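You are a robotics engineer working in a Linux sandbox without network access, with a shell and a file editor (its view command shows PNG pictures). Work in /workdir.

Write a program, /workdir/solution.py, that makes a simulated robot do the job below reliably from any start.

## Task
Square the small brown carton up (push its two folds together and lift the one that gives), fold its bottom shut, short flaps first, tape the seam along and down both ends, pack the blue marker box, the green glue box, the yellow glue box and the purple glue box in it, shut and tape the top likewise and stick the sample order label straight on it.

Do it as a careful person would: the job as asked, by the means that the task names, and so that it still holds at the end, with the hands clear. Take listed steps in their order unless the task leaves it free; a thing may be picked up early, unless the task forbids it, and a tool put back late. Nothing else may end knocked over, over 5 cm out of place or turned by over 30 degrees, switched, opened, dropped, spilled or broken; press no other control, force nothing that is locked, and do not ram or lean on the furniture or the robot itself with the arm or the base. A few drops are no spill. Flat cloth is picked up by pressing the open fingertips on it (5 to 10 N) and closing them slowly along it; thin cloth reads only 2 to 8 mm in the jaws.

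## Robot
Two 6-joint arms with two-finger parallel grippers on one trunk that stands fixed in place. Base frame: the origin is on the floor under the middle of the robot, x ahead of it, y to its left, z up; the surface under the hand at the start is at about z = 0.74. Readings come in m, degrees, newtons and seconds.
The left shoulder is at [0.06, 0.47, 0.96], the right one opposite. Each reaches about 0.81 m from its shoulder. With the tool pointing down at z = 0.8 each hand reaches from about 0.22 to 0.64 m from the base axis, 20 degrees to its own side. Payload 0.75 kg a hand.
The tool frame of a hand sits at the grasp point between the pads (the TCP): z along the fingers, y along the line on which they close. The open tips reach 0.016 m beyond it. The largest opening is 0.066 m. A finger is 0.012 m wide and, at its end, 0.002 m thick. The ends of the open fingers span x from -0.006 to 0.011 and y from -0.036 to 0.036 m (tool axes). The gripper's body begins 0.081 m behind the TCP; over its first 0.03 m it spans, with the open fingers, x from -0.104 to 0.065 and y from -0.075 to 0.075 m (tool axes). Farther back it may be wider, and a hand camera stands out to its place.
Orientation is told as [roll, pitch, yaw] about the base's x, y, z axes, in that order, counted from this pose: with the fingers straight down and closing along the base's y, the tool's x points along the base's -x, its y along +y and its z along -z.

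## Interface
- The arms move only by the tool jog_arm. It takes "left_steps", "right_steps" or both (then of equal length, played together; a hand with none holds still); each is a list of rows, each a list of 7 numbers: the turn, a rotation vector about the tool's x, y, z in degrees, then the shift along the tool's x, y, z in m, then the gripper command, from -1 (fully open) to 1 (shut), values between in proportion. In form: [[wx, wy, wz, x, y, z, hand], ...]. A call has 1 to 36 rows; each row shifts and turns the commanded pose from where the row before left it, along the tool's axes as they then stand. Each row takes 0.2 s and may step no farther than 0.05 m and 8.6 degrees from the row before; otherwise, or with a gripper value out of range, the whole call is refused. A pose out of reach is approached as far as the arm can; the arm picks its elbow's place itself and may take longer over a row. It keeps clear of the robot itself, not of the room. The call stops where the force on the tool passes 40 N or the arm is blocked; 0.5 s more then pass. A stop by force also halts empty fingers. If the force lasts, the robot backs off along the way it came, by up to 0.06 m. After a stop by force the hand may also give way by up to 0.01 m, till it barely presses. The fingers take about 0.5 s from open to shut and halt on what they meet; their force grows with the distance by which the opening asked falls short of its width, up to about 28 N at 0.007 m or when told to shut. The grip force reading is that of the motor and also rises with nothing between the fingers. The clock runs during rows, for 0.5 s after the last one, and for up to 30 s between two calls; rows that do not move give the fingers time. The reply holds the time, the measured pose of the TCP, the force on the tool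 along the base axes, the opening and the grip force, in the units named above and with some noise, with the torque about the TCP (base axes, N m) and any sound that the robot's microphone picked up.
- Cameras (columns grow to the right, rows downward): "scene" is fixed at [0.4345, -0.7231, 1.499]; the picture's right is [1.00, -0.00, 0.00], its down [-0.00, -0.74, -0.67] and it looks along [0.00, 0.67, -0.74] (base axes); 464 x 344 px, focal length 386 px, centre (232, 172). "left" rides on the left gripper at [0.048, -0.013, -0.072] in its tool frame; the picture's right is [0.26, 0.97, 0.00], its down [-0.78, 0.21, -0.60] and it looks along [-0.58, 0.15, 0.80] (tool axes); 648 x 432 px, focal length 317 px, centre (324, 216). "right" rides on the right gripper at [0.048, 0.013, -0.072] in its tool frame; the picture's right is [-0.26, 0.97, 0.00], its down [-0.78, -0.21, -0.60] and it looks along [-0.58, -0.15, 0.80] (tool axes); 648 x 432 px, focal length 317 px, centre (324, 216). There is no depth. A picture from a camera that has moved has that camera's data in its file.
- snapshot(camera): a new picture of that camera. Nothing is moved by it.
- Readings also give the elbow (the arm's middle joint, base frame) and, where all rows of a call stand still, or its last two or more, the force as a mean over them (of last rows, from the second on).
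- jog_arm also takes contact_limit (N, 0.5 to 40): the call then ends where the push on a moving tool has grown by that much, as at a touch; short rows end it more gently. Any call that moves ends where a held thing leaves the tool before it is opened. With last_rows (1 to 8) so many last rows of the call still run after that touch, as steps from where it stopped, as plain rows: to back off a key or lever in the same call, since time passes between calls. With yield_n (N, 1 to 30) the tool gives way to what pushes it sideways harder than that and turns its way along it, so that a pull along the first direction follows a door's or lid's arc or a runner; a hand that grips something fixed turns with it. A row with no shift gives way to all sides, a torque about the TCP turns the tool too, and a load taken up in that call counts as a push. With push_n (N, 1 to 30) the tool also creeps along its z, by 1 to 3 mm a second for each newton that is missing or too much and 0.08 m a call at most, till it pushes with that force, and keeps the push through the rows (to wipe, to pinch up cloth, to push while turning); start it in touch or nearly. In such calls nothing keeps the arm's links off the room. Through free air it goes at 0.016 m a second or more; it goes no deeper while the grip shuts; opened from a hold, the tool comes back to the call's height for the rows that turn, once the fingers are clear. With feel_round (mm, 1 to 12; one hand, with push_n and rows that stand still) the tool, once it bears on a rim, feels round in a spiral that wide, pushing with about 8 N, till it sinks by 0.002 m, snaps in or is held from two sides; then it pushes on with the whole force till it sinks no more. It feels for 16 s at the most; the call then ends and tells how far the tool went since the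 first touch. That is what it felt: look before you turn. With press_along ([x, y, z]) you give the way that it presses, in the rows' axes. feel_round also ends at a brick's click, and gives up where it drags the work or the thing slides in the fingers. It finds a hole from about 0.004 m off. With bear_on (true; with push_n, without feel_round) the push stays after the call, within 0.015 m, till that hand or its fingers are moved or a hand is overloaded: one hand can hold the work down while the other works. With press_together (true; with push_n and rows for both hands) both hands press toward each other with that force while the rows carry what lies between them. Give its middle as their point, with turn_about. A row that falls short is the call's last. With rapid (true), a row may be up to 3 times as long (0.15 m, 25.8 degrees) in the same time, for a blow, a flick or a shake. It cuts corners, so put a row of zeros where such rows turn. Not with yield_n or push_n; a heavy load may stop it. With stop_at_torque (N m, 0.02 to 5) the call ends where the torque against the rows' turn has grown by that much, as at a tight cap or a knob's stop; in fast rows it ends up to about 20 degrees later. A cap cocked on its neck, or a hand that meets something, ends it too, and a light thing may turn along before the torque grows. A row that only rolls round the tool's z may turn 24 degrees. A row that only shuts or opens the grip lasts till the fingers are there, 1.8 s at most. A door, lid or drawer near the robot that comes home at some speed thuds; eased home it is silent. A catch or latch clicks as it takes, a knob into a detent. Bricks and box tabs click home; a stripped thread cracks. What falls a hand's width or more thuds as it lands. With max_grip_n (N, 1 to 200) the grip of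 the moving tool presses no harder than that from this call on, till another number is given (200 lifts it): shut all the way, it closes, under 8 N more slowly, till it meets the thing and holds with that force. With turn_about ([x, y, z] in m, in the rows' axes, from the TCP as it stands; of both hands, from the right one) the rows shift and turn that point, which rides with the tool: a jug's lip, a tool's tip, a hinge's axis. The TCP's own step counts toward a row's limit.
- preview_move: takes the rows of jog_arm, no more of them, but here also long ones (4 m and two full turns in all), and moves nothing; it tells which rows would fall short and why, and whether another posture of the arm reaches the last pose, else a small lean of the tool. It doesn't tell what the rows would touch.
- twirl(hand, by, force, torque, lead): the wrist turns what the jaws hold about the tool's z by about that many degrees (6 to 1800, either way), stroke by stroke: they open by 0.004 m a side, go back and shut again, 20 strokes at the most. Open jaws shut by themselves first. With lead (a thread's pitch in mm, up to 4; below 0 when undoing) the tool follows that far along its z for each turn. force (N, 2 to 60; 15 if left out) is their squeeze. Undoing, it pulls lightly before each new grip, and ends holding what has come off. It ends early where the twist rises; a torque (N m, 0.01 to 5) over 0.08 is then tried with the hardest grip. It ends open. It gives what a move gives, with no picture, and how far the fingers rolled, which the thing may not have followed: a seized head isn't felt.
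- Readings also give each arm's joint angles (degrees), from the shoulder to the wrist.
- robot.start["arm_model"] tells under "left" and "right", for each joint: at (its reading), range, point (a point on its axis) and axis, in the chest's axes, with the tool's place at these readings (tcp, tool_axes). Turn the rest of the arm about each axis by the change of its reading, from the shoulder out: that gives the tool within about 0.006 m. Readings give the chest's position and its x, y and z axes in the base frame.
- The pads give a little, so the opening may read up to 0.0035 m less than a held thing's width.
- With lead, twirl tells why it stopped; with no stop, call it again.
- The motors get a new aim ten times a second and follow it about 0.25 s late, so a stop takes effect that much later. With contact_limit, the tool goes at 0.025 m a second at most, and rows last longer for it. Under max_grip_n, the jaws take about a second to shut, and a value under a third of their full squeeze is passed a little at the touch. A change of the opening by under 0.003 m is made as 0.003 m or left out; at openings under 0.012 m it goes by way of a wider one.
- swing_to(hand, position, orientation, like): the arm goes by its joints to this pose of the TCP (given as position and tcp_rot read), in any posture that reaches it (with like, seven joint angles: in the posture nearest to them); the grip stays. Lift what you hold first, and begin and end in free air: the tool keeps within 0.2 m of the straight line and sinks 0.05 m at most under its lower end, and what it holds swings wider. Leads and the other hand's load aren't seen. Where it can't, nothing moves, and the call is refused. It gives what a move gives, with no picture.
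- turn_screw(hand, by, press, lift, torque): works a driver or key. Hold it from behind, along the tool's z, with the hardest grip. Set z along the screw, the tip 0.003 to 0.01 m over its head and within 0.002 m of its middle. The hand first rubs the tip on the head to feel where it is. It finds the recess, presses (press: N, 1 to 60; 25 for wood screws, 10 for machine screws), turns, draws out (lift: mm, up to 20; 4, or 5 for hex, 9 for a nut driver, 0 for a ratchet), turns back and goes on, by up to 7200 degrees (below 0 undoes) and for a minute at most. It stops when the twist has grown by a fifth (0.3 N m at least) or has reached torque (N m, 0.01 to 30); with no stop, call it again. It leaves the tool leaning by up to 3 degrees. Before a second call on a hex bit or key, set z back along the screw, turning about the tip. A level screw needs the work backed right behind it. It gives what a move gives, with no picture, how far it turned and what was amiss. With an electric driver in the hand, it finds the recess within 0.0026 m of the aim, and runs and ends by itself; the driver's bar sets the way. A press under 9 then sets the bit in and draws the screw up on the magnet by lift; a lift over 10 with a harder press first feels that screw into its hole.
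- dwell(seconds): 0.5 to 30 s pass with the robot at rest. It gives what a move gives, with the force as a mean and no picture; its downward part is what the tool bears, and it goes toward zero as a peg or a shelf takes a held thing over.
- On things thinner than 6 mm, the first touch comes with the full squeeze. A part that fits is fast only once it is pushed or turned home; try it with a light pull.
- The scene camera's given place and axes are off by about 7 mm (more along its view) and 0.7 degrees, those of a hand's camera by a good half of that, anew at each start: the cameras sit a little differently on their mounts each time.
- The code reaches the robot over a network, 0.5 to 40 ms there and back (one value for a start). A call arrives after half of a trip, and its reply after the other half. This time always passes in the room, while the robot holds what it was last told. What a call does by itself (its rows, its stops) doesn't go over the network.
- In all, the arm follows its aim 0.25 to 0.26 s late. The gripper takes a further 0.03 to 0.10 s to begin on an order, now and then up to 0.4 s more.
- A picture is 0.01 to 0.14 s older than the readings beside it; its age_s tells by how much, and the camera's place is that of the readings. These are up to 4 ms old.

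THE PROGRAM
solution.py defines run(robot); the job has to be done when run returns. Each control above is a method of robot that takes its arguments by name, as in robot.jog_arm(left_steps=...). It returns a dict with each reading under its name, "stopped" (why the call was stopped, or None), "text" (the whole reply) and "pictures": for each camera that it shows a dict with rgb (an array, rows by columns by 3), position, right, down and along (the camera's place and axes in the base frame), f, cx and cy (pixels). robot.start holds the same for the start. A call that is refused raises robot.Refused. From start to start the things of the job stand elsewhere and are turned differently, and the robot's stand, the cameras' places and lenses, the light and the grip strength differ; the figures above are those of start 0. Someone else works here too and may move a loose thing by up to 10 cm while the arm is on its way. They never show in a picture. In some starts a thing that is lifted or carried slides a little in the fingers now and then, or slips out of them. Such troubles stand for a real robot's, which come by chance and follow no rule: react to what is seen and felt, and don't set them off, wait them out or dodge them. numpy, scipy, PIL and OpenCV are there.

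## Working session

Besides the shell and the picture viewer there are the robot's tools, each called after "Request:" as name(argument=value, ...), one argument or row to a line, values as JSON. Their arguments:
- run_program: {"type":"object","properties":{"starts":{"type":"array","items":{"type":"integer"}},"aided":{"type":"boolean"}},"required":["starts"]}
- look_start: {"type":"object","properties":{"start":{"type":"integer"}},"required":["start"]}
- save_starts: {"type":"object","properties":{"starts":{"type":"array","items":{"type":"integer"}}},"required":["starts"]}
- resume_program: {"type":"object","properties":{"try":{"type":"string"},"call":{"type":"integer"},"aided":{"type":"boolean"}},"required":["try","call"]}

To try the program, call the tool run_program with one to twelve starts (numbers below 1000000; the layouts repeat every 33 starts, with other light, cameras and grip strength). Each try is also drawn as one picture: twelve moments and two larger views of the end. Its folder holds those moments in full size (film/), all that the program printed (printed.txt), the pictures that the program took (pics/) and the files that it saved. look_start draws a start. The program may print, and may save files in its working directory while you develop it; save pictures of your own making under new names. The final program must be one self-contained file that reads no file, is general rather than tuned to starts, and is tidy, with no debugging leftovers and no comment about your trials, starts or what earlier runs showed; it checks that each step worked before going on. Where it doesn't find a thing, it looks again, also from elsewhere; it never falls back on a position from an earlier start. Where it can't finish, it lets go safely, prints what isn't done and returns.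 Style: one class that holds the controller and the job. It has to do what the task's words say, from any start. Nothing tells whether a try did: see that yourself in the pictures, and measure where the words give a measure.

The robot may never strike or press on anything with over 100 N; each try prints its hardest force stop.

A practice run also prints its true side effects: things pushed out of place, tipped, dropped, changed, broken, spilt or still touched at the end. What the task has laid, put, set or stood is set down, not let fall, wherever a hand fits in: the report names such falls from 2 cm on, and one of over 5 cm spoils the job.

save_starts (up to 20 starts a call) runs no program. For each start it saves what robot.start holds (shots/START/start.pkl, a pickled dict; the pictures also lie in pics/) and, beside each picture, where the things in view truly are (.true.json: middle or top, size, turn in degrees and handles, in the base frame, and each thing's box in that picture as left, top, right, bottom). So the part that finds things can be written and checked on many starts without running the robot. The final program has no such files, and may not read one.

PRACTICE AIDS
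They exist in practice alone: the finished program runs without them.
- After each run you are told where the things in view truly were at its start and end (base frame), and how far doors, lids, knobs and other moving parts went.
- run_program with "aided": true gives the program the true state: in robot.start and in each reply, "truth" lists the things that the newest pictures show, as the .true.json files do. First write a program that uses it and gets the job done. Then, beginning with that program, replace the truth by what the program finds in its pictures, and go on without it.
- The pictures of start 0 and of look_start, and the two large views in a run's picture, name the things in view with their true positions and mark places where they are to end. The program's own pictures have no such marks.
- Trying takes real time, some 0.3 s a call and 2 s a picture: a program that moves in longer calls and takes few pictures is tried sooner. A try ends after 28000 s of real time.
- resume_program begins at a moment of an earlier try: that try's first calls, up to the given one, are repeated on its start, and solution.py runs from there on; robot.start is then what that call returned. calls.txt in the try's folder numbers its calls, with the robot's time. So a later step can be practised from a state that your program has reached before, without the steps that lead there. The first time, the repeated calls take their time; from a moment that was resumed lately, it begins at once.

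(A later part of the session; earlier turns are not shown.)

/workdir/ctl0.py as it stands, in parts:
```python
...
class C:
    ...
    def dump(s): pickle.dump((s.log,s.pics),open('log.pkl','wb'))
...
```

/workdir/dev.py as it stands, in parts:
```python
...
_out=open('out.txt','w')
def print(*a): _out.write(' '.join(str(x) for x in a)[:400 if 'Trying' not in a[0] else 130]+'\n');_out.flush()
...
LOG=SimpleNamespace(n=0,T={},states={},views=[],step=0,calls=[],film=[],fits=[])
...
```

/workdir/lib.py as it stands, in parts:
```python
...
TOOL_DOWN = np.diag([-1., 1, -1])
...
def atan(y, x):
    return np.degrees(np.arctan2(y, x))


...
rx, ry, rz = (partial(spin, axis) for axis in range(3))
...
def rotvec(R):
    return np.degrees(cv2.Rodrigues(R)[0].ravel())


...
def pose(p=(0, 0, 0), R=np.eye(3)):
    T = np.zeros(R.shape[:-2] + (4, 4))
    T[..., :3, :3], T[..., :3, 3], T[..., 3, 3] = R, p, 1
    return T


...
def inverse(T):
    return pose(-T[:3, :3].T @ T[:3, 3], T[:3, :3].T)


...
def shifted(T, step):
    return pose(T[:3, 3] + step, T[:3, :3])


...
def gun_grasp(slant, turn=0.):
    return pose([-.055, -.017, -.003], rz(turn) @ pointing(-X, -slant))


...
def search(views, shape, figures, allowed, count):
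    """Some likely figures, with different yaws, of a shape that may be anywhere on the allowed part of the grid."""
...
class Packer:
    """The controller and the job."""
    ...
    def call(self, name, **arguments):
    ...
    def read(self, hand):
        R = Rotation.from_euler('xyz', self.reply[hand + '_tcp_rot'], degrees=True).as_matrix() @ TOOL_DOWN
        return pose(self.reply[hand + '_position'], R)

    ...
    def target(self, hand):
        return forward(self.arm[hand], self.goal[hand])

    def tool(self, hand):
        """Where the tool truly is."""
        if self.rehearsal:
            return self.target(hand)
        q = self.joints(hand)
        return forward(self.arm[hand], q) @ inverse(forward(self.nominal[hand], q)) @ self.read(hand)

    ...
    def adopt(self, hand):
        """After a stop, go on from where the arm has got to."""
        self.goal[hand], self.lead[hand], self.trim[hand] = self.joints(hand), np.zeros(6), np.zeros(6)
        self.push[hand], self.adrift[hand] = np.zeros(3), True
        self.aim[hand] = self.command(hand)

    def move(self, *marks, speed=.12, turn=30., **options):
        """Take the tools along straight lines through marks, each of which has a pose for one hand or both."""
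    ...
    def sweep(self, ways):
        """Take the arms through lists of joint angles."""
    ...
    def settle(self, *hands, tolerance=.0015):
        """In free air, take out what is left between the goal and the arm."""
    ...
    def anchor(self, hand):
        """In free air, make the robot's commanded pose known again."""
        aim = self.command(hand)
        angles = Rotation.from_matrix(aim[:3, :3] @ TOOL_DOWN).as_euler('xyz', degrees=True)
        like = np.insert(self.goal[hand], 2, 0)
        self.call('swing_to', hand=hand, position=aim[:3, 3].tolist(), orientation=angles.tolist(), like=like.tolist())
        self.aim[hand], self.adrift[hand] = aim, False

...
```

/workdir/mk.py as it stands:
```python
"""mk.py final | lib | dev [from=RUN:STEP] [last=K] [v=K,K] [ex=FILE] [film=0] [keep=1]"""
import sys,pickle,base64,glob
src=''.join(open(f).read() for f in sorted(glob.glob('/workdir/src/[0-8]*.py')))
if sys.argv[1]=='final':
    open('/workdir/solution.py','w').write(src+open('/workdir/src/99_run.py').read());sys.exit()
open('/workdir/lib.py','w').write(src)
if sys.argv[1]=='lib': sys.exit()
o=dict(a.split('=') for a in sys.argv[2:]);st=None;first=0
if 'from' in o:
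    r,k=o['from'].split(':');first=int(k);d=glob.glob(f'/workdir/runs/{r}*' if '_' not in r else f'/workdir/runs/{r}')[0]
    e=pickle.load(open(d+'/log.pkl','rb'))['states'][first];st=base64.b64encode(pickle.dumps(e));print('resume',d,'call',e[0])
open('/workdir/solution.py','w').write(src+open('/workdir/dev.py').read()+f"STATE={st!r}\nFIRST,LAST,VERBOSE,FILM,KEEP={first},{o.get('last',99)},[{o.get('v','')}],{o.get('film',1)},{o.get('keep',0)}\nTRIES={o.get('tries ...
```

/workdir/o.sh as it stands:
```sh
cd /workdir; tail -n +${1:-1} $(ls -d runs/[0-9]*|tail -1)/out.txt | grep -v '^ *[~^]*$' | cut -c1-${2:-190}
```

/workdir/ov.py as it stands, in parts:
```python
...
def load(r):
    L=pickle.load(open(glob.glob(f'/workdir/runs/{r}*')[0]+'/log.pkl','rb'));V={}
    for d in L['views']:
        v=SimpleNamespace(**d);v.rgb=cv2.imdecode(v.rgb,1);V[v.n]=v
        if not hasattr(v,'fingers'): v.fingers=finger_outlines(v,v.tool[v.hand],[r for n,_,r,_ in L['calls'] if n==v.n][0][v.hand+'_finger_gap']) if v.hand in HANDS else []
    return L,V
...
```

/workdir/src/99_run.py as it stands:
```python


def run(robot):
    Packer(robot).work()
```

```bash
cd /workdir && for d in runs/097* runs/101*; do echo $d; grep -B2 -A2 'not where it was' $d/out.txt | grep 'conf\|see\|Trying' | cut -c1-110; done; sed -n '/== 10/,$p' runs/101_start123/out.txt | cut -c1-150 | head -24; sed -n '/== 16/,$p' runs/101_start124/out.txt | cut -c1-130 | head -60
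```

```text
runs/097_start113
  conf 57 yellow (-1,0,0) 61 0
  conf 59 yellow (4,-4,-3) 7 108
Trying to make room: the yellow is not where it was
  see 69 purple  (299,480,1) moved(-1,0,1) err(-4,-1,1) 0.99 110
  see 74 yellow  (385,163,-24) moved(76,15,-2) err(-4,-1,0) 0.97 76 0.29 26 flat 2
  conf 332 purple (2,6,-11) 67 0
Trying to pack the purple box: the purple is not where it was
  see 341 purple  (422,465,-101) moved(2,5,-11) err(-4,-1,1) 0.99 90
runs/097_start115
runs/097_start116
runs/097_start120
  conf 42 green (-1,0,0) 74 0
  conf 46 green (0,0,0) 0 106
Trying to make room: the green is not where it was
  see 56 green  (426,303,-9) moved(-40,-54,2) err(-1,-1,0) 0.99 106 0.06 6 flat 2
runs/101_start121
  conf 42 yellow (-1,1,0) 83 0
  conf 46 yellow (-2,-2,-4) 4 116
Trying to make room: the yellow is not where it was
  see 56 yellow  (414,398,-38) moved(-20,65,-2) err(-3,7,1) 0.82 89 0.82 89 flat 5
runs/101_start122
  conf 279 yellow (-1,3,0) 91 0
  conf 282 yellow (-10,-4,-1) 6 114
Trying to pack the yellow box: the yellow is not where it was
  see 293 yellow  (325,300,-91) moved(26,-43,0) err(0,5,0) 0.84 75 0.84 75 upright 5
  conf 487 gun (13,0,0) 188 109
Trying to put the gun back: the gun is not where it was
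  see 499 gun  (456,-507,2) moved(13,-2,1) err(4,5,2) 0.83 211 0.82 209 upright 5
runs/101_start123
runs/101_start124
  conf 409 gun (12,4,1) 236 58
Trying to tape the top: the gun is not where it was
  see 420 gun  (481,-562,9) moved(11,5,1) err(13,10,2) 0.90 237
  conf 492 gun (13,5,1) 222 72
Trying to clear up: the gun is not where it was
  see 503 gun  (483,-561,10) moved(13,5,2) err(13,11,2) 0.90 239
== 10 pack the yellow box n274 t515
  do pick [0, 0, 0] [0]
  conf 277 yellow (5,1,0) 57 0
  conf 280 yellow (0,0,0) 80 0
Trying to pack the yellow box: the yellow box is not in the fingers
  see 295 yellow  (265,421,180) moved(0,0,0) err(-1,-1,0) 0.85 58
  do pick [0, 0, 0] [0]
  conf 299 yellow (-1,0,0) 58 0
  conf 301 yellow (1,0,0) 77 0
Trying to pack the yellow box: the yellow box is not in the fingers
  see 316 yellow  (265,421,180) moved(0,0,0) err(-1,-1,0) 0.88 59
  do pick [0, 0, 0] [0]
  conf 320 yellow (-1,0,0) 63 0
  conf 322 yellow (2,0,0) 77 0
Trying to pack the yellow box: the yellow box is not in the fingers
[333] end B(348,-52,792) y154 t90 BT-19 RB101 RT-20 
Not done: pack the yellow box; pack the purple box; pack the green box; pack the blue box; fold the short top flaps; fold the long top flaps; tape the
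time 625.1 calls 336
== 16 tape the top n406 t755
  do action [50, 0] [0]
  conf 409 gun (12,4,1) 236 58
Trying to tape the top: the gun is not where it was
  see 420 gun  (481,-562,9) moved(11,5,1) err(13,10,2) 0.90 237
  do action [50, 0] [0]
  conf 424 gun (0,-1,0) 251 65
  conf 429 gun (0,0,-1) 212 81
  do stroke [] [0, 0]
  inspect 439 (0,0,0,0,8,0) 0.67 126 doubt (4,1,4,5,4,5)
  inspect 439 (0,0,0,0,8,0) 0.65 122 doubt (4,1,4,5,4,5)
  inspect 439 (0,0,0,0,8,0) 0.64 120 doubt (4,1,4,5,4,5)
  inspect 439 (0,0,0,0,-8,0) 0.02 2 doubt (4,1,4,5,11,5)
  inspect 439 (0,0,0,0,8,0) 0.63 115 doubt (4,1,4,5,4,5)
  conf 440 carton (-1,0,1) 103 2
Trying to tape the top: the tape does not take on the far end
  see 460 carton  (372,-49,-22,91,92,100,65,100) moved(0,0,0) err(8,5,0) 0.97 194
  do stroke [] [0, 0]
  inspect 465 (0,0,0,0,-2,0) 0.39 55 doubt (4,1,4,5,5,5)
  inspect 465 (0,0,0,0,0,0) 0.51 63 doubt (4,1,4,5,6,5)
  inspect 465 (0,0,0,0,1,0) 0.44 67 doubt (4,1,4,5,6,5)
  inspect 465 (0,0,0,0,-2,0) 0.40 62 doubt (4,1,4,5,4,5)
  inspect 465 (0,0,0,0,19,0) 0.01 1 doubt (4,1,4,5,31,5)
  conf 466 carton (0,-1,1) 96 0
Trying to tape the top: the tape does not take on the far end
[484] end B(333,-135,792) y158 t90 BT54 FT50 LB90 LT99 LW88 RT104 
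  do action [50, 0, 0] [0]
  conf 492 gun (13,5,1) 222 72
Trying to clear up: the gun is not where it was
  see 503 gun  (483,-561,10) moved(13,5,2) err(13,11,2) 0.90 239
Not done: tape the top; put the gun back; stick the label on; rub the label down; take the hands away
time 936.6 calls 506
```

```bash
cd /workdir && python3 mk.py lib && cat > cq.py <<'E'
"""cq.py RUN a-b l|r: tool poses, errors, forces and openings"""
import sys,glob,pickle,lib
from lib import *
def I(v): return '('+','.join('%d'%round(x) for x in v)+')'
d=glob.glob(f'runs/{sys.argv[1]}*')[0];L=pickle.load(open(d+'/log.pkl','rb'));a,b=map(int,sys.argv[2].split('-'));h=LEFT if sys.argv[3]=='l' else RIGHT
c=Packer.__new__(Packer);vars(c).update(pickle.loads(L['states'][max(L['states'])][1]))
for n,name,rep,goal in L['calls']:
    if a<=n<=b and name!='snapshot':
        c.reply=rep;c.goal=goal;T,G=c.tool(h),c.target(h)
        print(n,name[:5],I(T[:3,3]*1e3),'e',I((T-G)[:3,3]*1e3),'rot',I(rotvec(G[:3,:3].T@T[:3,:3])),'F',I(rep[h+'_ft_force']),'gap %.1f'%(rep[h+'_finger_gap']*1e3),'f',rep[h+'_grasp_force'],'q',I(goal[h]),'STOP' if rep.get('stopped') else '')
E
python3 cq.py 101_start123 275-290 l; python3 cq.py 101_start123 299-308 l; python3 cq.py 101_start124 429-455 r
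```

```text
275 jog_a (324,217,1104) e (0,-2,0) rot (0,0,0) F (0,0,-2) gap 66.0 f 0.1 q (40,-8,93,7,81,-49) 
276 jog_a (260,419,864) e (0,-1,0) rot (0,1,0) F (4,-2,-1) gap 66.0 f 0.1 q (16,-14,146,-4,48,-165) 
278 jog_a (263,421,807) e (-1,0,-2) rot (0,0,0) F (1,0,2) gap 66.0 f 0.0 q (16,-2,149,-4,32,-166) 
279 jog_a (265,421,809) e (0,0,0) rot (0,0,0) F (0,0,-3) gap 66.0 f 0.0 q (16,-2,149,-4,32,-166) 
281 jog_a (265,421,793) e (0,0,29) rot (0,0,0) F (0,0,3) gap 66.0 f 0.0 q (15,10,150,-5,20,-166) 
282 jog_a (264,422,792) e (-1,0,28) rot (0,0,0) F (1,-1,1) gap 0.0 f 6.2 q (15,10,150,-5,20,-166) 
283 jog_a (263,422,792) e (-1,0,28) rot (0,0,0) F (0,0,2) gap 20.0 f 0.0 q (15,10,150,-5,20,-166) 
284 jog_a (263,422,792) e (-2,1,28) rot (0,0,0) F (0,-1,2) gap 20.0 f 0.1 q (15,10,150,-5,20,-166) 
285 jog_a (267,421,830) e (2,0,31) rot (0,0,0) F (0,0,-4) gap 20.0 f 0.2 q (15,1,150,-4,30,-166) 
286 jog_a (266,419,870) e (2,-2,31) rot (0,0,1) F (0,1,-2) gap 20.0 f 0.1 q (15,-8,147,-4,41,-166) 
287 jog_a (265,419,910) e (1,-3,31) rot (0,0,1) F (0,0,-4) gap 20.0 f 0.1 q (16,-16,144,-4,51,-166) 
288 jog_a (266,419,911) e (1,-3,32) rot (0,0,1) F (1,0,-4) gap 20.0 f 0.0 q (16,-16,144,-4,51,-166) 
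289 jog_a (266,418,911) e (2,-3,32) rot (0,1,1) F (1,1,-3) gap 20.0 f 0.0 q (16,-16,144,-4,51,-166) 
290 jog_a (267,418,912) e (2,-3,33) rot (0,1,1) F (2,0,-3) gap 20.0 f 0.1 q (16,-16,144,-4,51,-166) 
300 jog_a (264,421,808) e (-1,0,-1) rot (0,0,0) F (1,1,3) gap 65.6 f 0.2 q (16,-2,149,-4,32,-166) 
302 jog_a (263,421,795) e (-2,0,31) rot (0,0,0) F (2,0,3) gap 65.6 f 0.1 q (15,10,150,-5,20,-166) 
303 jog_a (263,421,794) e (-3,0,30) rot (0,0,0) F (0,0,1) gap 0.4 f 0.0 q (15,10,150,-5,20,-166) 
304 jog_a (262,421,793) e (-3,0,29) rot (0,-1,0) F (0,0,2) gap 20.4 f 0.0 q (15,10,150,-5,20,-166) 
305 jog_a (262,421,793) e (-3,0,29) rot (0,-1,0) F (-1,0,3) gap 20.4 f 0.0 q (15,10,150,-5,20,-166) 
306 jog_a (266,419,830) e (1,-2,31) rot (0,0,0) F (-1,2,-4) gap 20.4 f 0.0 q (15,1,149,-4,30,-166) 
307 jog_a (266,419,871) e (1,-2,32) rot (0,0,1) F (0,0,-4) gap 20.4 f 0.1 q (15,-8,147,-4,41,-166) 
308 jog_a (266,418,912) e (0,-3,33) rot (0,0,1) F (-1,0,-4) gap 20.4 f 0.0 q (16,-15,144,-4,51,-166) 
430 jog_a (430,-585,765) e (0,2,-1) rot (0,0,0) F (-2,2,4) gap 50.0 f 0.0 q (-33,30,139,127,44,13) 
431 jog_a (430,-589,767) e (1,-2,1) rot (0,0,0) F (0,1,-4) gap 50.0 f 0.1 q (-33,30,139,127,44,13) 
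432 jog_a (431,-588,768) e (1,-1,2) rot (0,0,0) F (-1,0,-4) gap 50.0 f 0.0 q (-33,30,139,127,44,13) 
433 jog_a (427,-585,764) e (-3,3,-2) rot (0,-1,0) F (1,0,2) gap 50.0 f 0.1 q (-33,30,139,127,44,13) 
434 jog_a (427,-585,764) e (-3,2,-2) rot (0,-1,0) F (0,-1,6) gap 21.9 f 21.1 q (-33,30,139,127,44,13) 
435 jog_a (429,-586,859) e (0,1,-1) rot (0,0,0) F (2,-2,-8) gap 21.9 f 20.9 q (-33,9,141,104,35,42) 
436 jog_a (430,-586,860) e (0,1,0) rot (0,0,0) F (1,-1,-8) gap 21.9 f 21.3 q (-33,9,141,104,35,42) 
437 jog_a (556,-295,1051) e (-2,1,-1) rot (0,0,0) F (-6,-2,-5) gap 21.9 f 20.8 q (10,10,91,32,49,-18) 
438 jog_a (518,-103,1029) e (-2,2,0) rot (0,0,0) F (-7,-4,-6) gap 21.9 f 20.8 q (35,23,73,10,52,-41) 
441 jog_a (518,-103,1029) e (-2,2,0) rot (0,0,0) F (-6,-3,-6) gap 21.9 f 21.0 q (35,23,73,10,52,-41) 
442 jog_a (518,-102,1030) e (-1,2,1) rot (0,0,0) F (-4,-4,-4) gap 21.9 f 20.8 q (35,23,73,10,52,-41) 
443 jog_a (518,-102,1030) e (-1,2,1) rot (0,0,0) F (-4,-3,-5) gap 21.9 f 20.8 q (35,23,73,10,52,-41) 
444 jog_a (511,-100,1003) e (-1,1,-7) rot (0,1,0) F (6,4,-4) gap 21.9 f 21.3 q (34,20,83,25,41,-54) 
445 jog_a (512,-102,1012) e (0,0,1) rot (0,0,0) F (3,2,-6) gap 21.9 f 21.3 q (34,20,83,25,41,-54) 
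446 jog_a (513,-102,1012) e (1,-1,2) rot (0,0,0) F (-2,-1,-5) gap 21.9 f 20.7 q (34,20,83,25,41,-54) 
447 jog_a (511,-101,1011) e (-1,0,1) rot (0,0,-1) F (-3,-3,-5) gap 21.9 f 20.7 q (34,20,83,25,41,-54) 
448 jog_a (497,-95,1008) e (-1,1,-2) rot (0,1,0) F (8,4,-3) gap 21.9 f 21.6 q (35,19,86,24,40,-52) 
449 jog_a (489,-88,1010) e (-9,7,0) rot (-1,0,2) F (7,1,-6) gap 22.7 f 20.7 q (35,19,86,24,40,-52) 
450 jog_a (475,-82,1039) e (-10,9,-1) rot (-2,0,3) F (5,-1,-9) gap 23.0 f 21.5 q (38,15,85,16,40,-46) 
451 jog_a (469,-82,1067) e (0,2,3) rot (0,0,0) F (6,6,-3) gap 21.9 f 20.4 q (41,12,86,8,40,-40) 
452 jog_a (468,-82,1067) e (0,2,3) rot (0,0,0) F (7,5,-2) gap 21.9 f 21.3 q (41,12,86,8,40,-40) 
453 jog_a (466,-83,1064) e (-2,1,0) rot (0,0,0) F (2,4,-4) gap 21.9 f 21.4 q (41,12,86,8,40,-40) 
454 jog_a (466,-83,1064) e (-2,1,0) rot (0,0,0) F (3,3,-5) gap 21.9 f 20.7 q (41,12,86,8,40,-40) 
455 jog_a (466,-83,1064) e (-2,1,0) rot (0,0,0) F (1,2,-5) gap 21.9 f 21.3 q (41,12,86,8,40,-40) 
```

```bash
cd /workdir && cat > t_tp.py <<'E'
"""per tape stroke: tool error along the carton (u,v,z) at each call after the inspection"""
import sys,glob,pickle,lib,re
from lib import *
for r in sys.argv[1:]:
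  for d in sorted(glob.glob(f'runs/{r}*')):
    L=pickle.load(open(d+'/log.pkl','rb'));txt=open(d+'/out.txt').read()
    c=Packer.__new__(Packer);vars(c).update(pickle.loads(L['states'][max(L['states'])][1]))
    H={int(n):s.count('rip')*'r'+'S'*('snap' in s) for n,s in re.findall(r'(\d+) heard: (.*)',txt)}
    C={n:(name,rep,goal) for n,name,rep,goal in L['calls']}
    for v in L['views']:
        if v['hand']=='scene' and v['step'] in(6,16) and v['held'][RIGHT] and v['tool'][RIGHT][1,3]>-.25 and v['place']['carton'][4]<70 and C.get(v['n']-1,[0])[0]=='snapshot':
            R=rz(v['place']['carton'][2]);o='';prev=None;sw=rotvec((v['held'][RIGHT].pose@gun_grasp(54))[:3,:3])[1]
            for n in range(v['n']+4,v['n']+36):
                if n not in C or C[n][0]!='jog_arm': break
                c.reply,c.goal=C[n][1:];e=R.T@(c.tool(RIGHT)-c.target(RIGHT))[:3,3]*1e3
                if abs(e[0])>4.5 or abs(e[2])>4.5 or n in H: o+=f' {n-v["n"]}:{e[0]:.0f},{e[2]:.0f}{H.get(n,"")}'
                if 'S' in H.get(n,''): break
            print(d[5:8]+d[14:],v['step'],'%.0f'%sw,o)
E
python3 t_tp.py 094 097 101
```

```text
094107 6 2  4:2,-8 7:-6,2r 8:-7,-0r 10:-4,-5 11:-5,-2r 12:-3,-2rr 17:-7,-6rrrr 18:-5,-2 21:3,-1r 22:6,-2 23:3,-6 24:-2,-3S
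094107 16 2  4:2,-6 9:-5,2r 10:-7,1r 13:-4,4r 14:-1,3rr 19:1,-1rrrr 22:4,-2r 23:7,-1r 24:4,-5 25:-0,-3S
094108 6 21  4:2,-9 7:-7,3 8:-18,6
094110 6 3  4:-1,-7 5:-0,-5 8:-5,1r 9:-10,6r 11:-5,-3 12:-5,1 13:-3,1rr 18:-2,-2rrrr 19:-6,-1 23:6,-3rr 25:-2,-2S
094110 16 2  4:-0,-9 9:-7,2r 10:-7,-1r 13:-4,-6 14:-4,1r 15:-2,1rr 20:-2,-2rrrr 24:4,-2r 25:8,-3r 26:4,-7 27:-1,-3S
094111 6 1  4:3,-8 7:-5,0r 8:-6,-2r 9:0,-1r 10:-4,-6 12:-3,-2rr 17:-7,-9rrrr 18:-5,-3 22:5,-2r 23:8,-3r 24:4,-7 25:-2,-6S
097113 6 10  4:0,-10 8:-4,2r 9:-11,10r 11:-3,-5 12:-5,0r 13:-3,0rr 18:-0,-3rrrr 21:-0,-5 22:3,-3r 23:7,-4r 24:2,-5 25:0,-4S
097113 16 6  4:1,-11 7:-5,2r 8:-6,-1r 11:-4,3r 12:-2,3rr 17:5,-3rrrr 18:8,3 20:3,6 21:8,4 22:12,12r 23:8,15r 30:0,-1S
097115 6 4  4:1,-11 7:-6,1r 8:-10,7r 10:-4,-6 11:-5,1 12:-4,0rr 17:-2,-5rrrr 20:-0,-5 21:5,-4r 22:7,-4r 23:3,-7 24:-1,-7S
097116 6 5  4:1,-9 7:-4,1r 8:-9,6r 10:-4,-5 12:-4,-1rr 17:-2,-2rrrr 18:-5,-3 21:4,-2r 22:6,-2 23:2,-6 24:-2,-4S
097116 16 5  4:1,-9 9:-6,1r 10:-6,0r 12:-4,-6 13:-5,3r 14:-3,3rr 19:-1,-1rrrr 23:4,-3r 24:8,-4r 25:3,-6 26:-1,-5S
097120 6 6  4:-1,-11 9:-5,2r 10:-7,0r 12:-4,-6 13:-6,4r 14:-3,3rr 19:-3,-4rrrr 20:-6,-3 22:1,-6 23:5,-5 24:9,-5r 25:1,-6 26:-2,-5S
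101121 6 5  4:2,-7 7:-7,2r 8:-10,4r 10:-5,-6 11:-5,2 12:-5,2rr 13:-5,2 14:-5,2 15:-6,2 16:-5,2 17:-3,-4rrrr 18:-5,-3 21:4,-3r 22:7,-4r 23:2,-6 24:-2,-4S
101121 16 2  4:1,-6 8:-7,0r 9:-7,-2r 11:-5,-6 12:-5,4r 13:-3,4rr 18:-0,-3rrrr 22:3,-2r 23:4,-4r 24:4,-7 25:0,-6S
101122 6 1  4:1,-8 7:-1,5 9:-4,0r 10:-10,5r 13:-6,-2 14:-3,-2rr 19:-2,-4rrrr 23:3,-3r 24:7,-1 25:3,-5 26:-0,-3S
101122 16 -3  7:-0,-5 8:-1,-6 9:-7,-2r 10:-7,-3r 13:-3,4r 14:-1,4rr 19:1,-1rrrr 22:5,-4r 23:6,-4r 24:5,-7 25:1,-3S
101123 6 8  4:2,-5 5:-1,-6 6:0,5 7:-1,5 9:-6,3r 10:-9,7r 11:0,5 14:-4,-5 15:-6,5r 16:-3,5r 17:-3,5r 18:-3,5 19:-3,5 21:-1,-3rrrr 22:-5,-2 25:7,-2r 26:8,-3r 28:-1,-1S
101124 6 0  4:0,-7 7:-8,1 8:-10,0r 11:-4,3r 12:-3,3rr 17:-2,-4rrrr 21:6,-2 22:7,-4rr 24:-1,-3S
101124 16 8  4:-1,-7 9:-11,-0 10:-12,-1 16:-0,-5 17:0,-6
```

```bash
cd /workdir && cat > ex/j2.py <<'E'
def job(c):
    L=pickle.loads(base64.b64decode(ST2));c.arm=L
    c.sweep({LEFT:[np.array([16.,-14,146,-4,48,-165])]});c.anchor(LEFT)
    T=c.target(LEFT);call=c.call
    def cc(n,**a):
        r=call(n,**a);print('  ',n,r['stopped'],I(c.tool(LEFT)[:3,3]*1e3),r['left_ft_force'],r['text'][:230].replace('\n',' | ') if 'contact_limit' in a else '');return r
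    c.call=cc
    for lim in 16,30:
        c.move({LEFT:shifted(T,(.809-T[2,3])*Z)});c.settle(LEFT)
        c.move({LEFT:shifted(T,(.764-T[2,3])*Z)},speed=.025,contact_limit=lim);c.adopt(LEFT);c.move({LEFT:T});c.anchor(LEFT)
    c.move({LEFT:shifted(T,(.809-T[2,3])*Z)})
    c.move({LEFT:shifted(T,(.764-T[2,3])*Z)},speed=.05)
E
python3 - <<'E'
import pickle,base64,lib
L=pickle.load(open('runs/101_start123/log.pkl','rb'));s=pickle.loads(L['states'][10][1])
open('ex/j2.py','a').write(f"ST2={base64.b64encode(pickle.dumps(s['arm']))!r}\n")
E
python3 mk.py dev ex=ex/j2.py
```

```text
(no output)
```

Request:
run_program(
  starts=[123],
  aided=true,
)

```text
start 123: the program ran to its end; ended at 21 s after 15 calls; force stops 0; side effects: none; picture: runs/102_start123/film.png
truly, at the start (base frame, m): small brown carton middle [0.359, -0.008, 0.742], turned -78.0 degrees; blue marker box middle [0.407, 0.415, 0.76], turned 31.0 degrees; small brown carton inside top [0.315, -0.017, 0.828], turned -78.0 degrees; green glue box middle [0.604, 0.195, 0.761], turned -88.0 degrees; yellow glue box middle [0.338, 0.205, 0.754], turned -96.0 degrees; purple glue box middle [0.241, 0.26, 0.754], turned -118.0 degrees; sample order label middle [0.505, -0.338, 0.815], turned -79.0 degrees; small brown carton left wall middle [0.351, 0.027, 0.749], turned to 2.0 degrees (shut 90.0, open 0.0); small brown carton back wall middle [0.393, -0.174, 0.752], turned to 178.0 degrees (shut 90.0, open 0.0); small brown carton front bottom flap middle [0.267, -0.027, 0.742], turned to 0.0 degrees (shut 90.0, open 0.0); small brown carton left bottom flap middle [0.263, 0.008, 0.749], turned to 0.0 degrees (shut 90.0, open 0.0); small brown carton back bottom flap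 middle [0.301, -0.193, 0.752], turned to 0.0 degrees (shut 90.0, open 0.0); small brown carton front top flap middle [0.45, 0.012, 0.742], turned to 0.0 degrees (shut 90.0, open 0.0); small brown carton left top flap middle [0.439, 0.045, 0.749], turned to 0.0 degrees (shut 90.0, open 0.0); small brown carton back top flap middle [0.485, -0.155, 0.752], turned to 0.0 degrees (shut 90.0, open 0.0); label feeder middle [0.53, -0.333, 0.777], turned -79.0 degrees
truly, at the end (base frame, m): small brown carton middle [0.359, -0.008, 0.742], turned -78.0 degrees; blue marker box middle [0.407, 0.415, 0.76], turned 31.0 degrees; small brown carton inside top [0.315, -0.017, 0.828], turned -78.0 degrees; green glue box middle [0.604, 0.195, 0.761], turned -88.0 degrees; yellow glue box middle [0.338, 0.205, 0.754], turned -96.0 degrees; purple glue box middle [0.241, 0.26, 0.754], turned -118.0 degrees; sample order label middle [0.505, -0.338, 0.815], turned -79.0 degrees; small brown carton left wall middle [0.351, 0.027, 0.749], turned to 2.0 degrees (shut 90.0, open 0.0); small brown carton back wall middle [0.393, -0.174, 0.752], turned to 178.0 degrees (shut 90.0, open 0.0); small brown carton front bottom flap middle [0.267, -0.027, 0.742], turned to 0.0 degrees (shut 90.0, open 0.0); small brown carton left bottom flap middle [0.263, 0.008, 0.749], turned to 0.0 degrees (shut 90.0, open 0.0); small brown carton back bottom flap middle [0.301, -0.193, 0.752], turned to 0.0 degrees (shut 90.0, open 0.0); small brown carton front top flap middle [0.45, 0.012, 0.742], turned to 0.0 degrees (shut 90.0, open 0.0); small brown carton left top flap middle [0.439, 0.045, 0.749], turned to 0.0 degrees (shut 90.0, open 0.0); small brown carton back top flap middle [0.485,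 -0.155, 0.752], turned to 0.0 degrees (shut 90.0, open 0.0); label feeder middle [0.53, -0.333, 0.777], turned -79.0 degrees
truly, parts that move: small brown carton left wall turns from 90 (shut) to 0 (open) degrees: 2 at the start, 2 to 2 on the way, 2 at the end; small brown carton back wall turns from 90 (shut) to 0 (open) degrees: 178 at the start, 178 to 178 on the way, 178 at the end; small brown carton front bottom flap turns from 90 (shut) to 0 (open) degrees: 0 at the start, 0 to 0 on the way, 0 at the end; small brown carton left bottom flap turns from 90 (shut) to 0 (open) degrees: 0 at the start, 0 to 0 on the way, 0 at the end; small brown carton back bottom flap turns from 90 (shut) to 0 (open) degrees: 0 at the start, 0 to 0 on the way, 0 at the end; small brown carton front top flap turns from 90 (shut) to 0 (open) degrees: 0 at the start, 0 to 0 on the way, 0 at the end; small brown carton left top flap turns from 90 (shut) to 0 (open) degrees: 0 at the start, 0 to 0 on the way, 0 at the end; small brown carton back top flap turns from 90 (shut) to 0 (open) degrees: 0 at the start, 0 to 0 on the way, 0 at the end
```

```bash
cd /workdir && ./o.sh 1 330
```

```text
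   jog_arm None (259,421,807) [1.6, -0.8, 2.4] 
   jog_arm None (260,419,810) [2.7, -0.1, -4.1] 
   jog_arm None (260,419,800) [1.1, -0.4, 3.0] time: 10.2 | left_position: [0.2621, 0.4185, 0.7998] | left_tcp_rot: [-2.2, 0.4, 175.5] | left_ft_force: [1.1, -0.4, 3.0] | left_wrist_torque: [0.04, 0.11, -0.03] | left_finger_gap: 0.066 | left_grasp_force: 0.0 | left_joint angles: [16.4, 0.1,
   jog_arm None (258,421,864) [-0.1, -1.3, -3.6] 
   swing_to None (259,421,866) [1.2, 0.2, -2.3] 
   jog_arm None (259,422,809) [0.1, -0.6, 3.1] 
   jog_arm None (259,420,808) [0.6, 0.2, 3.3] 
   jog_arm None (260,419,810) [2.8, -0.5, -3.0] 
   jog_arm None (260,419,801) [1.2, -1.9, 2.8] time: 16.6 | left_position: [0.2619, 0.4192, 0.8007] | left_tcp_rot: [-2.2, 0.5, 175.8] | left_ft_force: [1.2, -1.9, 2.8] | left_wrist_torque: [0.02, 0.1, -0.04] | left_finger_gap: 0.066 | left_grasp_force: 0.0 | left_joint angles: [16.3, -0.2,
   jog_arm None (259,420,863) [-0.4, -1.0, -4.1] 
   swing_to None (261,420,866) [0.4, -0.4, -3.7] 
   jog_arm None (258,421,806) [0.7, 0.0, 3.1] 
   jog_arm None (259,421,802) [0.9, 0.4, 2.1] 
time 20.7 calls 15
```

```bash
cd /workdir && python3 - <<'E'
s=open('ex/j2.py').read();st=s[s.index('ST2='):]
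open('ex/j2.py','w').write('''def job(c):
    c.arm=pickle.loads(base64.b64decode(ST2))
    c.sweep({LEFT:[np.array([16.,-14,146,-4,48,-165])]});c.anchor(LEFT)
    T=c.target(LEFT)
    c.move({LEFT:shifted(T,(.809-T[2,3])*Z)})
    r=c.call('preview_move',left_steps=[[0,0,0,0,0,.01,-1]]*5);_out.write(r['text'][:700]+'\\n')
    c.move({LEFT:shifted(T,(.764-T[2,3])*Z)},speed=.05);_out.write(c.reply['text'][-500:]+'\\n')
    LOG.views.append(cv2.imwrite('s.png',c.call('snapshot',camera='scene')['pictures']['scene']['rgb'][:,:,::-1]))
'''+st)
E
python3 mk.py dev ex=ex/j2.py
```

```text
(no output)
```

Request:
run_program(
  starts=[123],
)

```text
start 123: the program ran to its end; ended at 9 s after 6 calls; force stops 0; side effects: none; picture: runs/103_start123/film.png
truly, at the start (base frame, m): small brown carton middle [0.359, -0.008, 0.742], turned -78.0 degrees; blue marker box middle [0.407, 0.415, 0.76], turned 31.0 degrees; small brown carton inside top [0.315, -0.017, 0.828], turned -78.0 degrees; green glue box middle [0.604, 0.195, 0.761], turned -88.0 degrees; yellow glue box middle [0.338, 0.205, 0.754], turned -96.0 degrees; purple glue box middle [0.241, 0.26, 0.754], turned -118.0 degrees; sample order label middle [0.505, -0.338, 0.815], turned -79.0 degrees; small brown carton left wall middle [0.351, 0.027, 0.749], turned to 2.0 degrees (shut 90.0, open 0.0); small brown carton back wall middle [0.393, -0.174, 0.752], turned to 178.0 degrees (shut 90.0, open 0.0); small brown carton front bottom flap middle [0.267, -0.027, 0.742], turned to 0.0 degrees (shut 90.0, open 0.0); small brown carton left bottom flap middle [0.263, 0.008, 0.749], turned to 0.0 degrees (shut 90.0, open 0.0); small brown carton back bottom flap middle [0.301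, -0.193, 0.752], turned to 0.0 degrees (shut 90.0, open 0.0); small brown carton front top flap middle [0.45, 0.012, 0.742], turned to 0.0 degrees (shut 90.0, open 0.0); small brown carton left top flap middle [0.439, 0.045, 0.749], turned to 0.0 degrees (shut 90.0, open 0.0); small brown carton back top flap middle [0.485, -0.155, 0.752], turned to 0.0 degrees (shut 90.0, open 0.0); label feeder middle [0.53, -0.333, 0.777], turned -79.0 degrees
truly, at the end (base frame, m): small brown carton middle [0.359, -0.008, 0.742], turned -78.0 degrees; blue marker box middle [0.407, 0.415, 0.76], turned 31.0 degrees; small brown carton inside top [0.315, -0.017, 0.828], turned -78.0 degrees; green glue box middle [0.604, 0.195, 0.761], turned -88.0 degrees; yellow glue box middle [0.338, 0.205, 0.754], turned -96.0 degrees; purple glue box middle [0.241, 0.26, 0.754], turned -118.0 degrees; sample order label middle [0.505, -0.338, 0.815], turned -79.0 degrees; small brown carton left wall middle [0.351, 0.027, 0.749], turned to 2.0 degrees (shut 90.0, open 0.0); small brown carton back wall middle [0.393, -0.174, 0.752], turned to 178.0 degrees (shut 90.0, open 0.0); small brown carton front bottom flap middle [0.267, -0.027, 0.742], turned to 0.0 degrees (shut 90.0, open 0.0); small brown carton left bottom flap middle [0.263, 0.008, 0.749], turned to 0.0 degrees (shut 90.0, open 0.0); small brown carton back bottom flap middle [0.301, -0.193, 0.752], turned to 0.0 degrees (shut 90.0, open 0.0); small brown carton front top flap middle [0.45, 0.012, 0.742], turned to 0.0 degrees (shut 90.0, open 0.0); small brown carton left top flap middle [0.439, 0.045, 0.749], turned to 0.0 degrees (shut 90.0, open 0.0); small brown carton back top flap middle [0.485, -0.155, 0.752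], turned to 0.0 degrees (shut 90.0, open 0.0); label feeder middle [0.53, -0.333, 0.777], turned -79.0 degrees
truly, parts that move: small brown carton left wall turns from 90 (shut) to 0 (open) degrees: 2 at the start, 2 to 2 on the way, 2 at the end; small brown carton back wall turns from 90 (shut) to 0 (open) degrees: 178 at the start, 178 to 178 on the way, 178 at the end; small brown carton front bottom flap turns from 90 (shut) to 0 (open) degrees: 0 at the start, 0 to 0 on the way, 0 at the end; small brown carton left bottom flap turns from 90 (shut) to 0 (open) degrees: 0 at the start, 0 to 0 on the way, 0 at the end; small brown carton back bottom flap turns from 90 (shut) to 0 (open) degrees: 0 at the start, 0 to 0 on the way, 0 at the end; small brown carton front top flap turns from 90 (shut) to 0 (open) degrees: 0 at the start, 0 to 0 on the way, 0 at the end; small brown carton left top flap turns from 90 (shut) to 0 (open) degrees: 0 at the start, 0 to 0 on the way, 0 at the end; small brown carton back top flap turns from 90 (shut) to 0 (open) degrees: 0 at the start, 0 to 0 on the way, 0 at the end
```

```bash
cd /workdir && ./o.sh 1 730; ls runs/103*/film
```

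```text
left hand would fall short: row 1, 2, 3, 4, 5 (row 1: the arm would meet the robot's body; short by 0.004 m and 0.0 degrees; no clear posture reaches the last pose from here; it does with the tool turned by [-10.0, 11.0, 0.0] degrees about the base axes)
s body; short by 0.009 m and 0.0 degrees)
right_position: [0.3462, -0.0736, 0.9928]
right_tcp_rot: [-0.8, 0.3, 0.1]
right_ft_force: [-0.1, -0.2, 0.5]
right_wrist_torque: [0.02, 0.01, 0.02]
right_finger_gap: 0.066
right_grasp_force: 0.1
right_joint angles: [54.2, 27.6, 0.0, 63.5, -0.1, 89.8, 54.1]
right_elbow: [0.1721, -0.314, 1.1979]
left joints allow a turn about the tool's z of: [10.0, -340.0]
chest position: [0.0, 0.0001, 0.9599]
chest axes: [[1.0, 0.0, 0.0], [0.0, 1.0, 0.0], [0.0, 0.0, 1.0]]
time 8.8 calls 6
00_0s.png
01_0s.png
02_6s.png
03_6s.png
04_6s.png
05_6s.png
06_9s.png
07_9s.png
08_9s.png
09_9s.png
10_9s.png
11_9s.png
```

```bash
cd /workdir && cat > ex/j2.py <<'E'
import re
def job(c):
    c.sweep({LEFT:[np.array([16.,-25,130,-4,70,-80])]});c.anchor(LEFT);out=[]
    for yaw,y in product((170,90,0),(.3,.38,.47,.55)):
        o=f'{yaw} {y}:'
        for x in .2,.22,.24,.26,.28,.3:
            b=atan(y-.47,x-.06);T=pose((x,y,.93),rz(b+yaw)@TOOL_DOWN);row=inverse(c.aim[LEFT])@T
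            r=c.call('preview_move',left_steps=[[*rotvec(row[:3,:3]).tolist(),*row[:3,3].tolist(),-1]]+[[0,0,0,0,0,.005,-1]]*35)['text']
            m=re.search(r'\(row (\d+): ([^;]*)',r);z=None if not m else .93-.005*(int(m[1])-1)
            o+=' -' if not m else f' {z:.3f}{m[2][-4:]}';out.append((T,z,m and m[2]))
        print(o)
    pickle.dump(out,open('o.pkl','wb'))
E
python3 mk.py dev ex=ex/j2.py
```

```text
(no output)
```

Request:
run_program(
  starts=[115],
  aided=true,
)

```text
start 115: the program ran to its end; ended at 7 s after 74 calls; force stops 0; side effects: none; picture: runs/104_start115/film.png
truly, at the start (base frame, m): small brown carton middle [0.385, 0.013, 0.742], turned -86.0 degrees; blue marker box middle [0.513, 0.247, 0.76], turned -163.0 degrees; small brown carton inside top [0.341, 0.009, 0.828], turned -86.0 degrees; green glue box middle [0.459, 0.397, 0.761], turned 104.0 degrees; yellow glue box middle [0.355, 0.188, 0.754], turned 1.0 degrees; purple glue box middle [0.254, 0.352, 0.754], turned 68.0 degrees; sample order label middle [0.447, -0.393, 0.815], turned -77.0 degrees; small brown carton back bottom flap middle [0.304, -0.164, 0.752], turned to 0.0 degrees (shut 90.0, open 0.0); small brown carton back wall middle [0.398, -0.157, 0.752], turned to 178.0 degrees (shut 90.0, open 0.0); small brown carton front bottom flap middle [0.292, 0.006, 0.742], turned to 0.0 degrees (shut 90.0, open 0.0); small brown carton left bottom flap middle [0.293, 0.041, 0.749], turned to 0.0 degrees (shut 90.0, open 0.0); small brown carton left wall middle [0.383, 0.048, 0.749], turned to 2.0 degrees (shut 90.0, open 0.0); small brown carton back top flap middle [0.492, -0.15, 0.752], turned to 0.0 degrees (shut 90.0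, open 0.0); small brown carton front top flap middle [0.479, 0.02, 0.742], turned to 0.0 degrees (shut 90.0, open 0.0); small brown carton left top flap middle [0.473, 0.054, 0.749], turned to 0.0 degrees (shut 90.0, open 0.0); label feeder middle [0.472, -0.387, 0.777], turned -77.0 degrees
truly, at the end (base frame, m): small brown carton middle [0.385, 0.013, 0.742], turned -86.0 degrees; blue marker box middle [0.513, 0.247, 0.76], turned -163.0 degrees; small brown carton inside top [0.341, 0.009, 0.828], turned -86.0 degrees; green glue box middle [0.459, 0.397, 0.761], turned 104.0 degrees; yellow glue box middle [0.355, 0.188, 0.754], turned 1.0 degrees; purple glue box middle [0.254, 0.352, 0.754], turned 68.0 degrees; sample order label middle [0.447, -0.393, 0.815], turned -77.0 degrees; small brown carton back bottom flap middle [0.304, -0.164, 0.752], turned to 0.0 degrees (shut 90.0, open 0.0); small brown carton back wall middle [0.398, -0.157, 0.752], turned to 178.0 degrees (shut 90.0, open 0.0); small brown carton front bottom flap middle [0.292, 0.006, 0.742], turned to 0.0 degrees (shut 90.0, open 0.0); small brown carton left bottom flap middle [0.293, 0.041, 0.749], turned to 0.0 degrees (shut 90.0, open 0.0); small brown carton left wall middle [0.383, 0.048, 0.749], turned to 2.0 degrees (shut 90.0, open 0.0); small brown carton back top flap middle [0.492, -0.15, 0.752], turned to 0.0 degrees (shut 90.0, open 0.0); small brown carton front top flap middle [0.479, 0.02, 0.742], turned to 0.0 degrees (shut 90.0, open 0.0); small brown carton left top flap middle [0.473, 0.054, 0.749], turned to 0.0 degrees (shut 90.0, open 0.0); label feeder middle [0.472, -0.387, 0.777], turned -77.0 degrees
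truly, parts that move: small brown carton back bottom flap turns from 90 (shut) to 0 (open) degrees: 0 at the start, 0 to 0 on the way, 0 at the end; small brown carton back wall turns from 90 (shut) to 0 (open) degrees: 178 at the start, 178 to 178 on the way, 178 at the end; small brown carton front bottom flap turns from 90 (shut) to 0 (open) degrees: 0 at the start, 0 to 0 on the way, 0 at the end; small brown carton left bottom flap turns from 90 (shut) to 0 (open) degrees: 0 at the start, 0 to 0 on the way, 0 at the end; small brown carton left wall turns from 90 (shut) to 0 (open) degrees: 2 at the start, 2 to 2 on the way, 2 at the end; small brown carton back top flap turns from 90 (shut) to 0 (open) degrees: 0 at the start, 0 to 0 on the way, 0 at the end; small brown carton front top flap turns from 90 (shut) to 0 (open) degrees: 0 at the start, 0 to 0 on the way, 0 at the end; small brown carton left top flap turns from 90 (shut) to 0 (open) degrees: 0 at the start, 0 to 0 on the way, 0 at the end
```

```bash
cd /workdir && ./o.sh 1 230
```

```text
170 0.3: 0.930der) 0.930der) 0.930der) 0.930der) 0.930der) 0.930der)
170 0.38: 0.930der) 0.930der) 0.930der) 0.930der) 0.930der) 0.930der)
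170 0.47: 0.930der) 0.930der) 0.930der) 0.930der) 0.930der) 0.930der)
170 0.55: 0.930der) 0.930der) 0.930der) 0.930der) 0.930der) 0.930der)
90 0.3: 0.850body 0.815body 0.760body - - -
90 0.38: 0.845body 0.830body 0.785body - - -
90 0.47: 0.930der) 0.930der) 0.930der) 0.930der) 0.930der) 0.930der)
90 0.55: 0.930der) 0.930der) 0.930der) 0.930der) 0.930der) 0.930der)
0 0.3: 0.850body 0.820body 0.755body - - -
0 0.38: 0.850body 0.800body - - - -
0 0.47: 0.830body 0.810body - - - -
0 0.55: 0.850body 0.795body - - - -
time 4.3 calls 74
```

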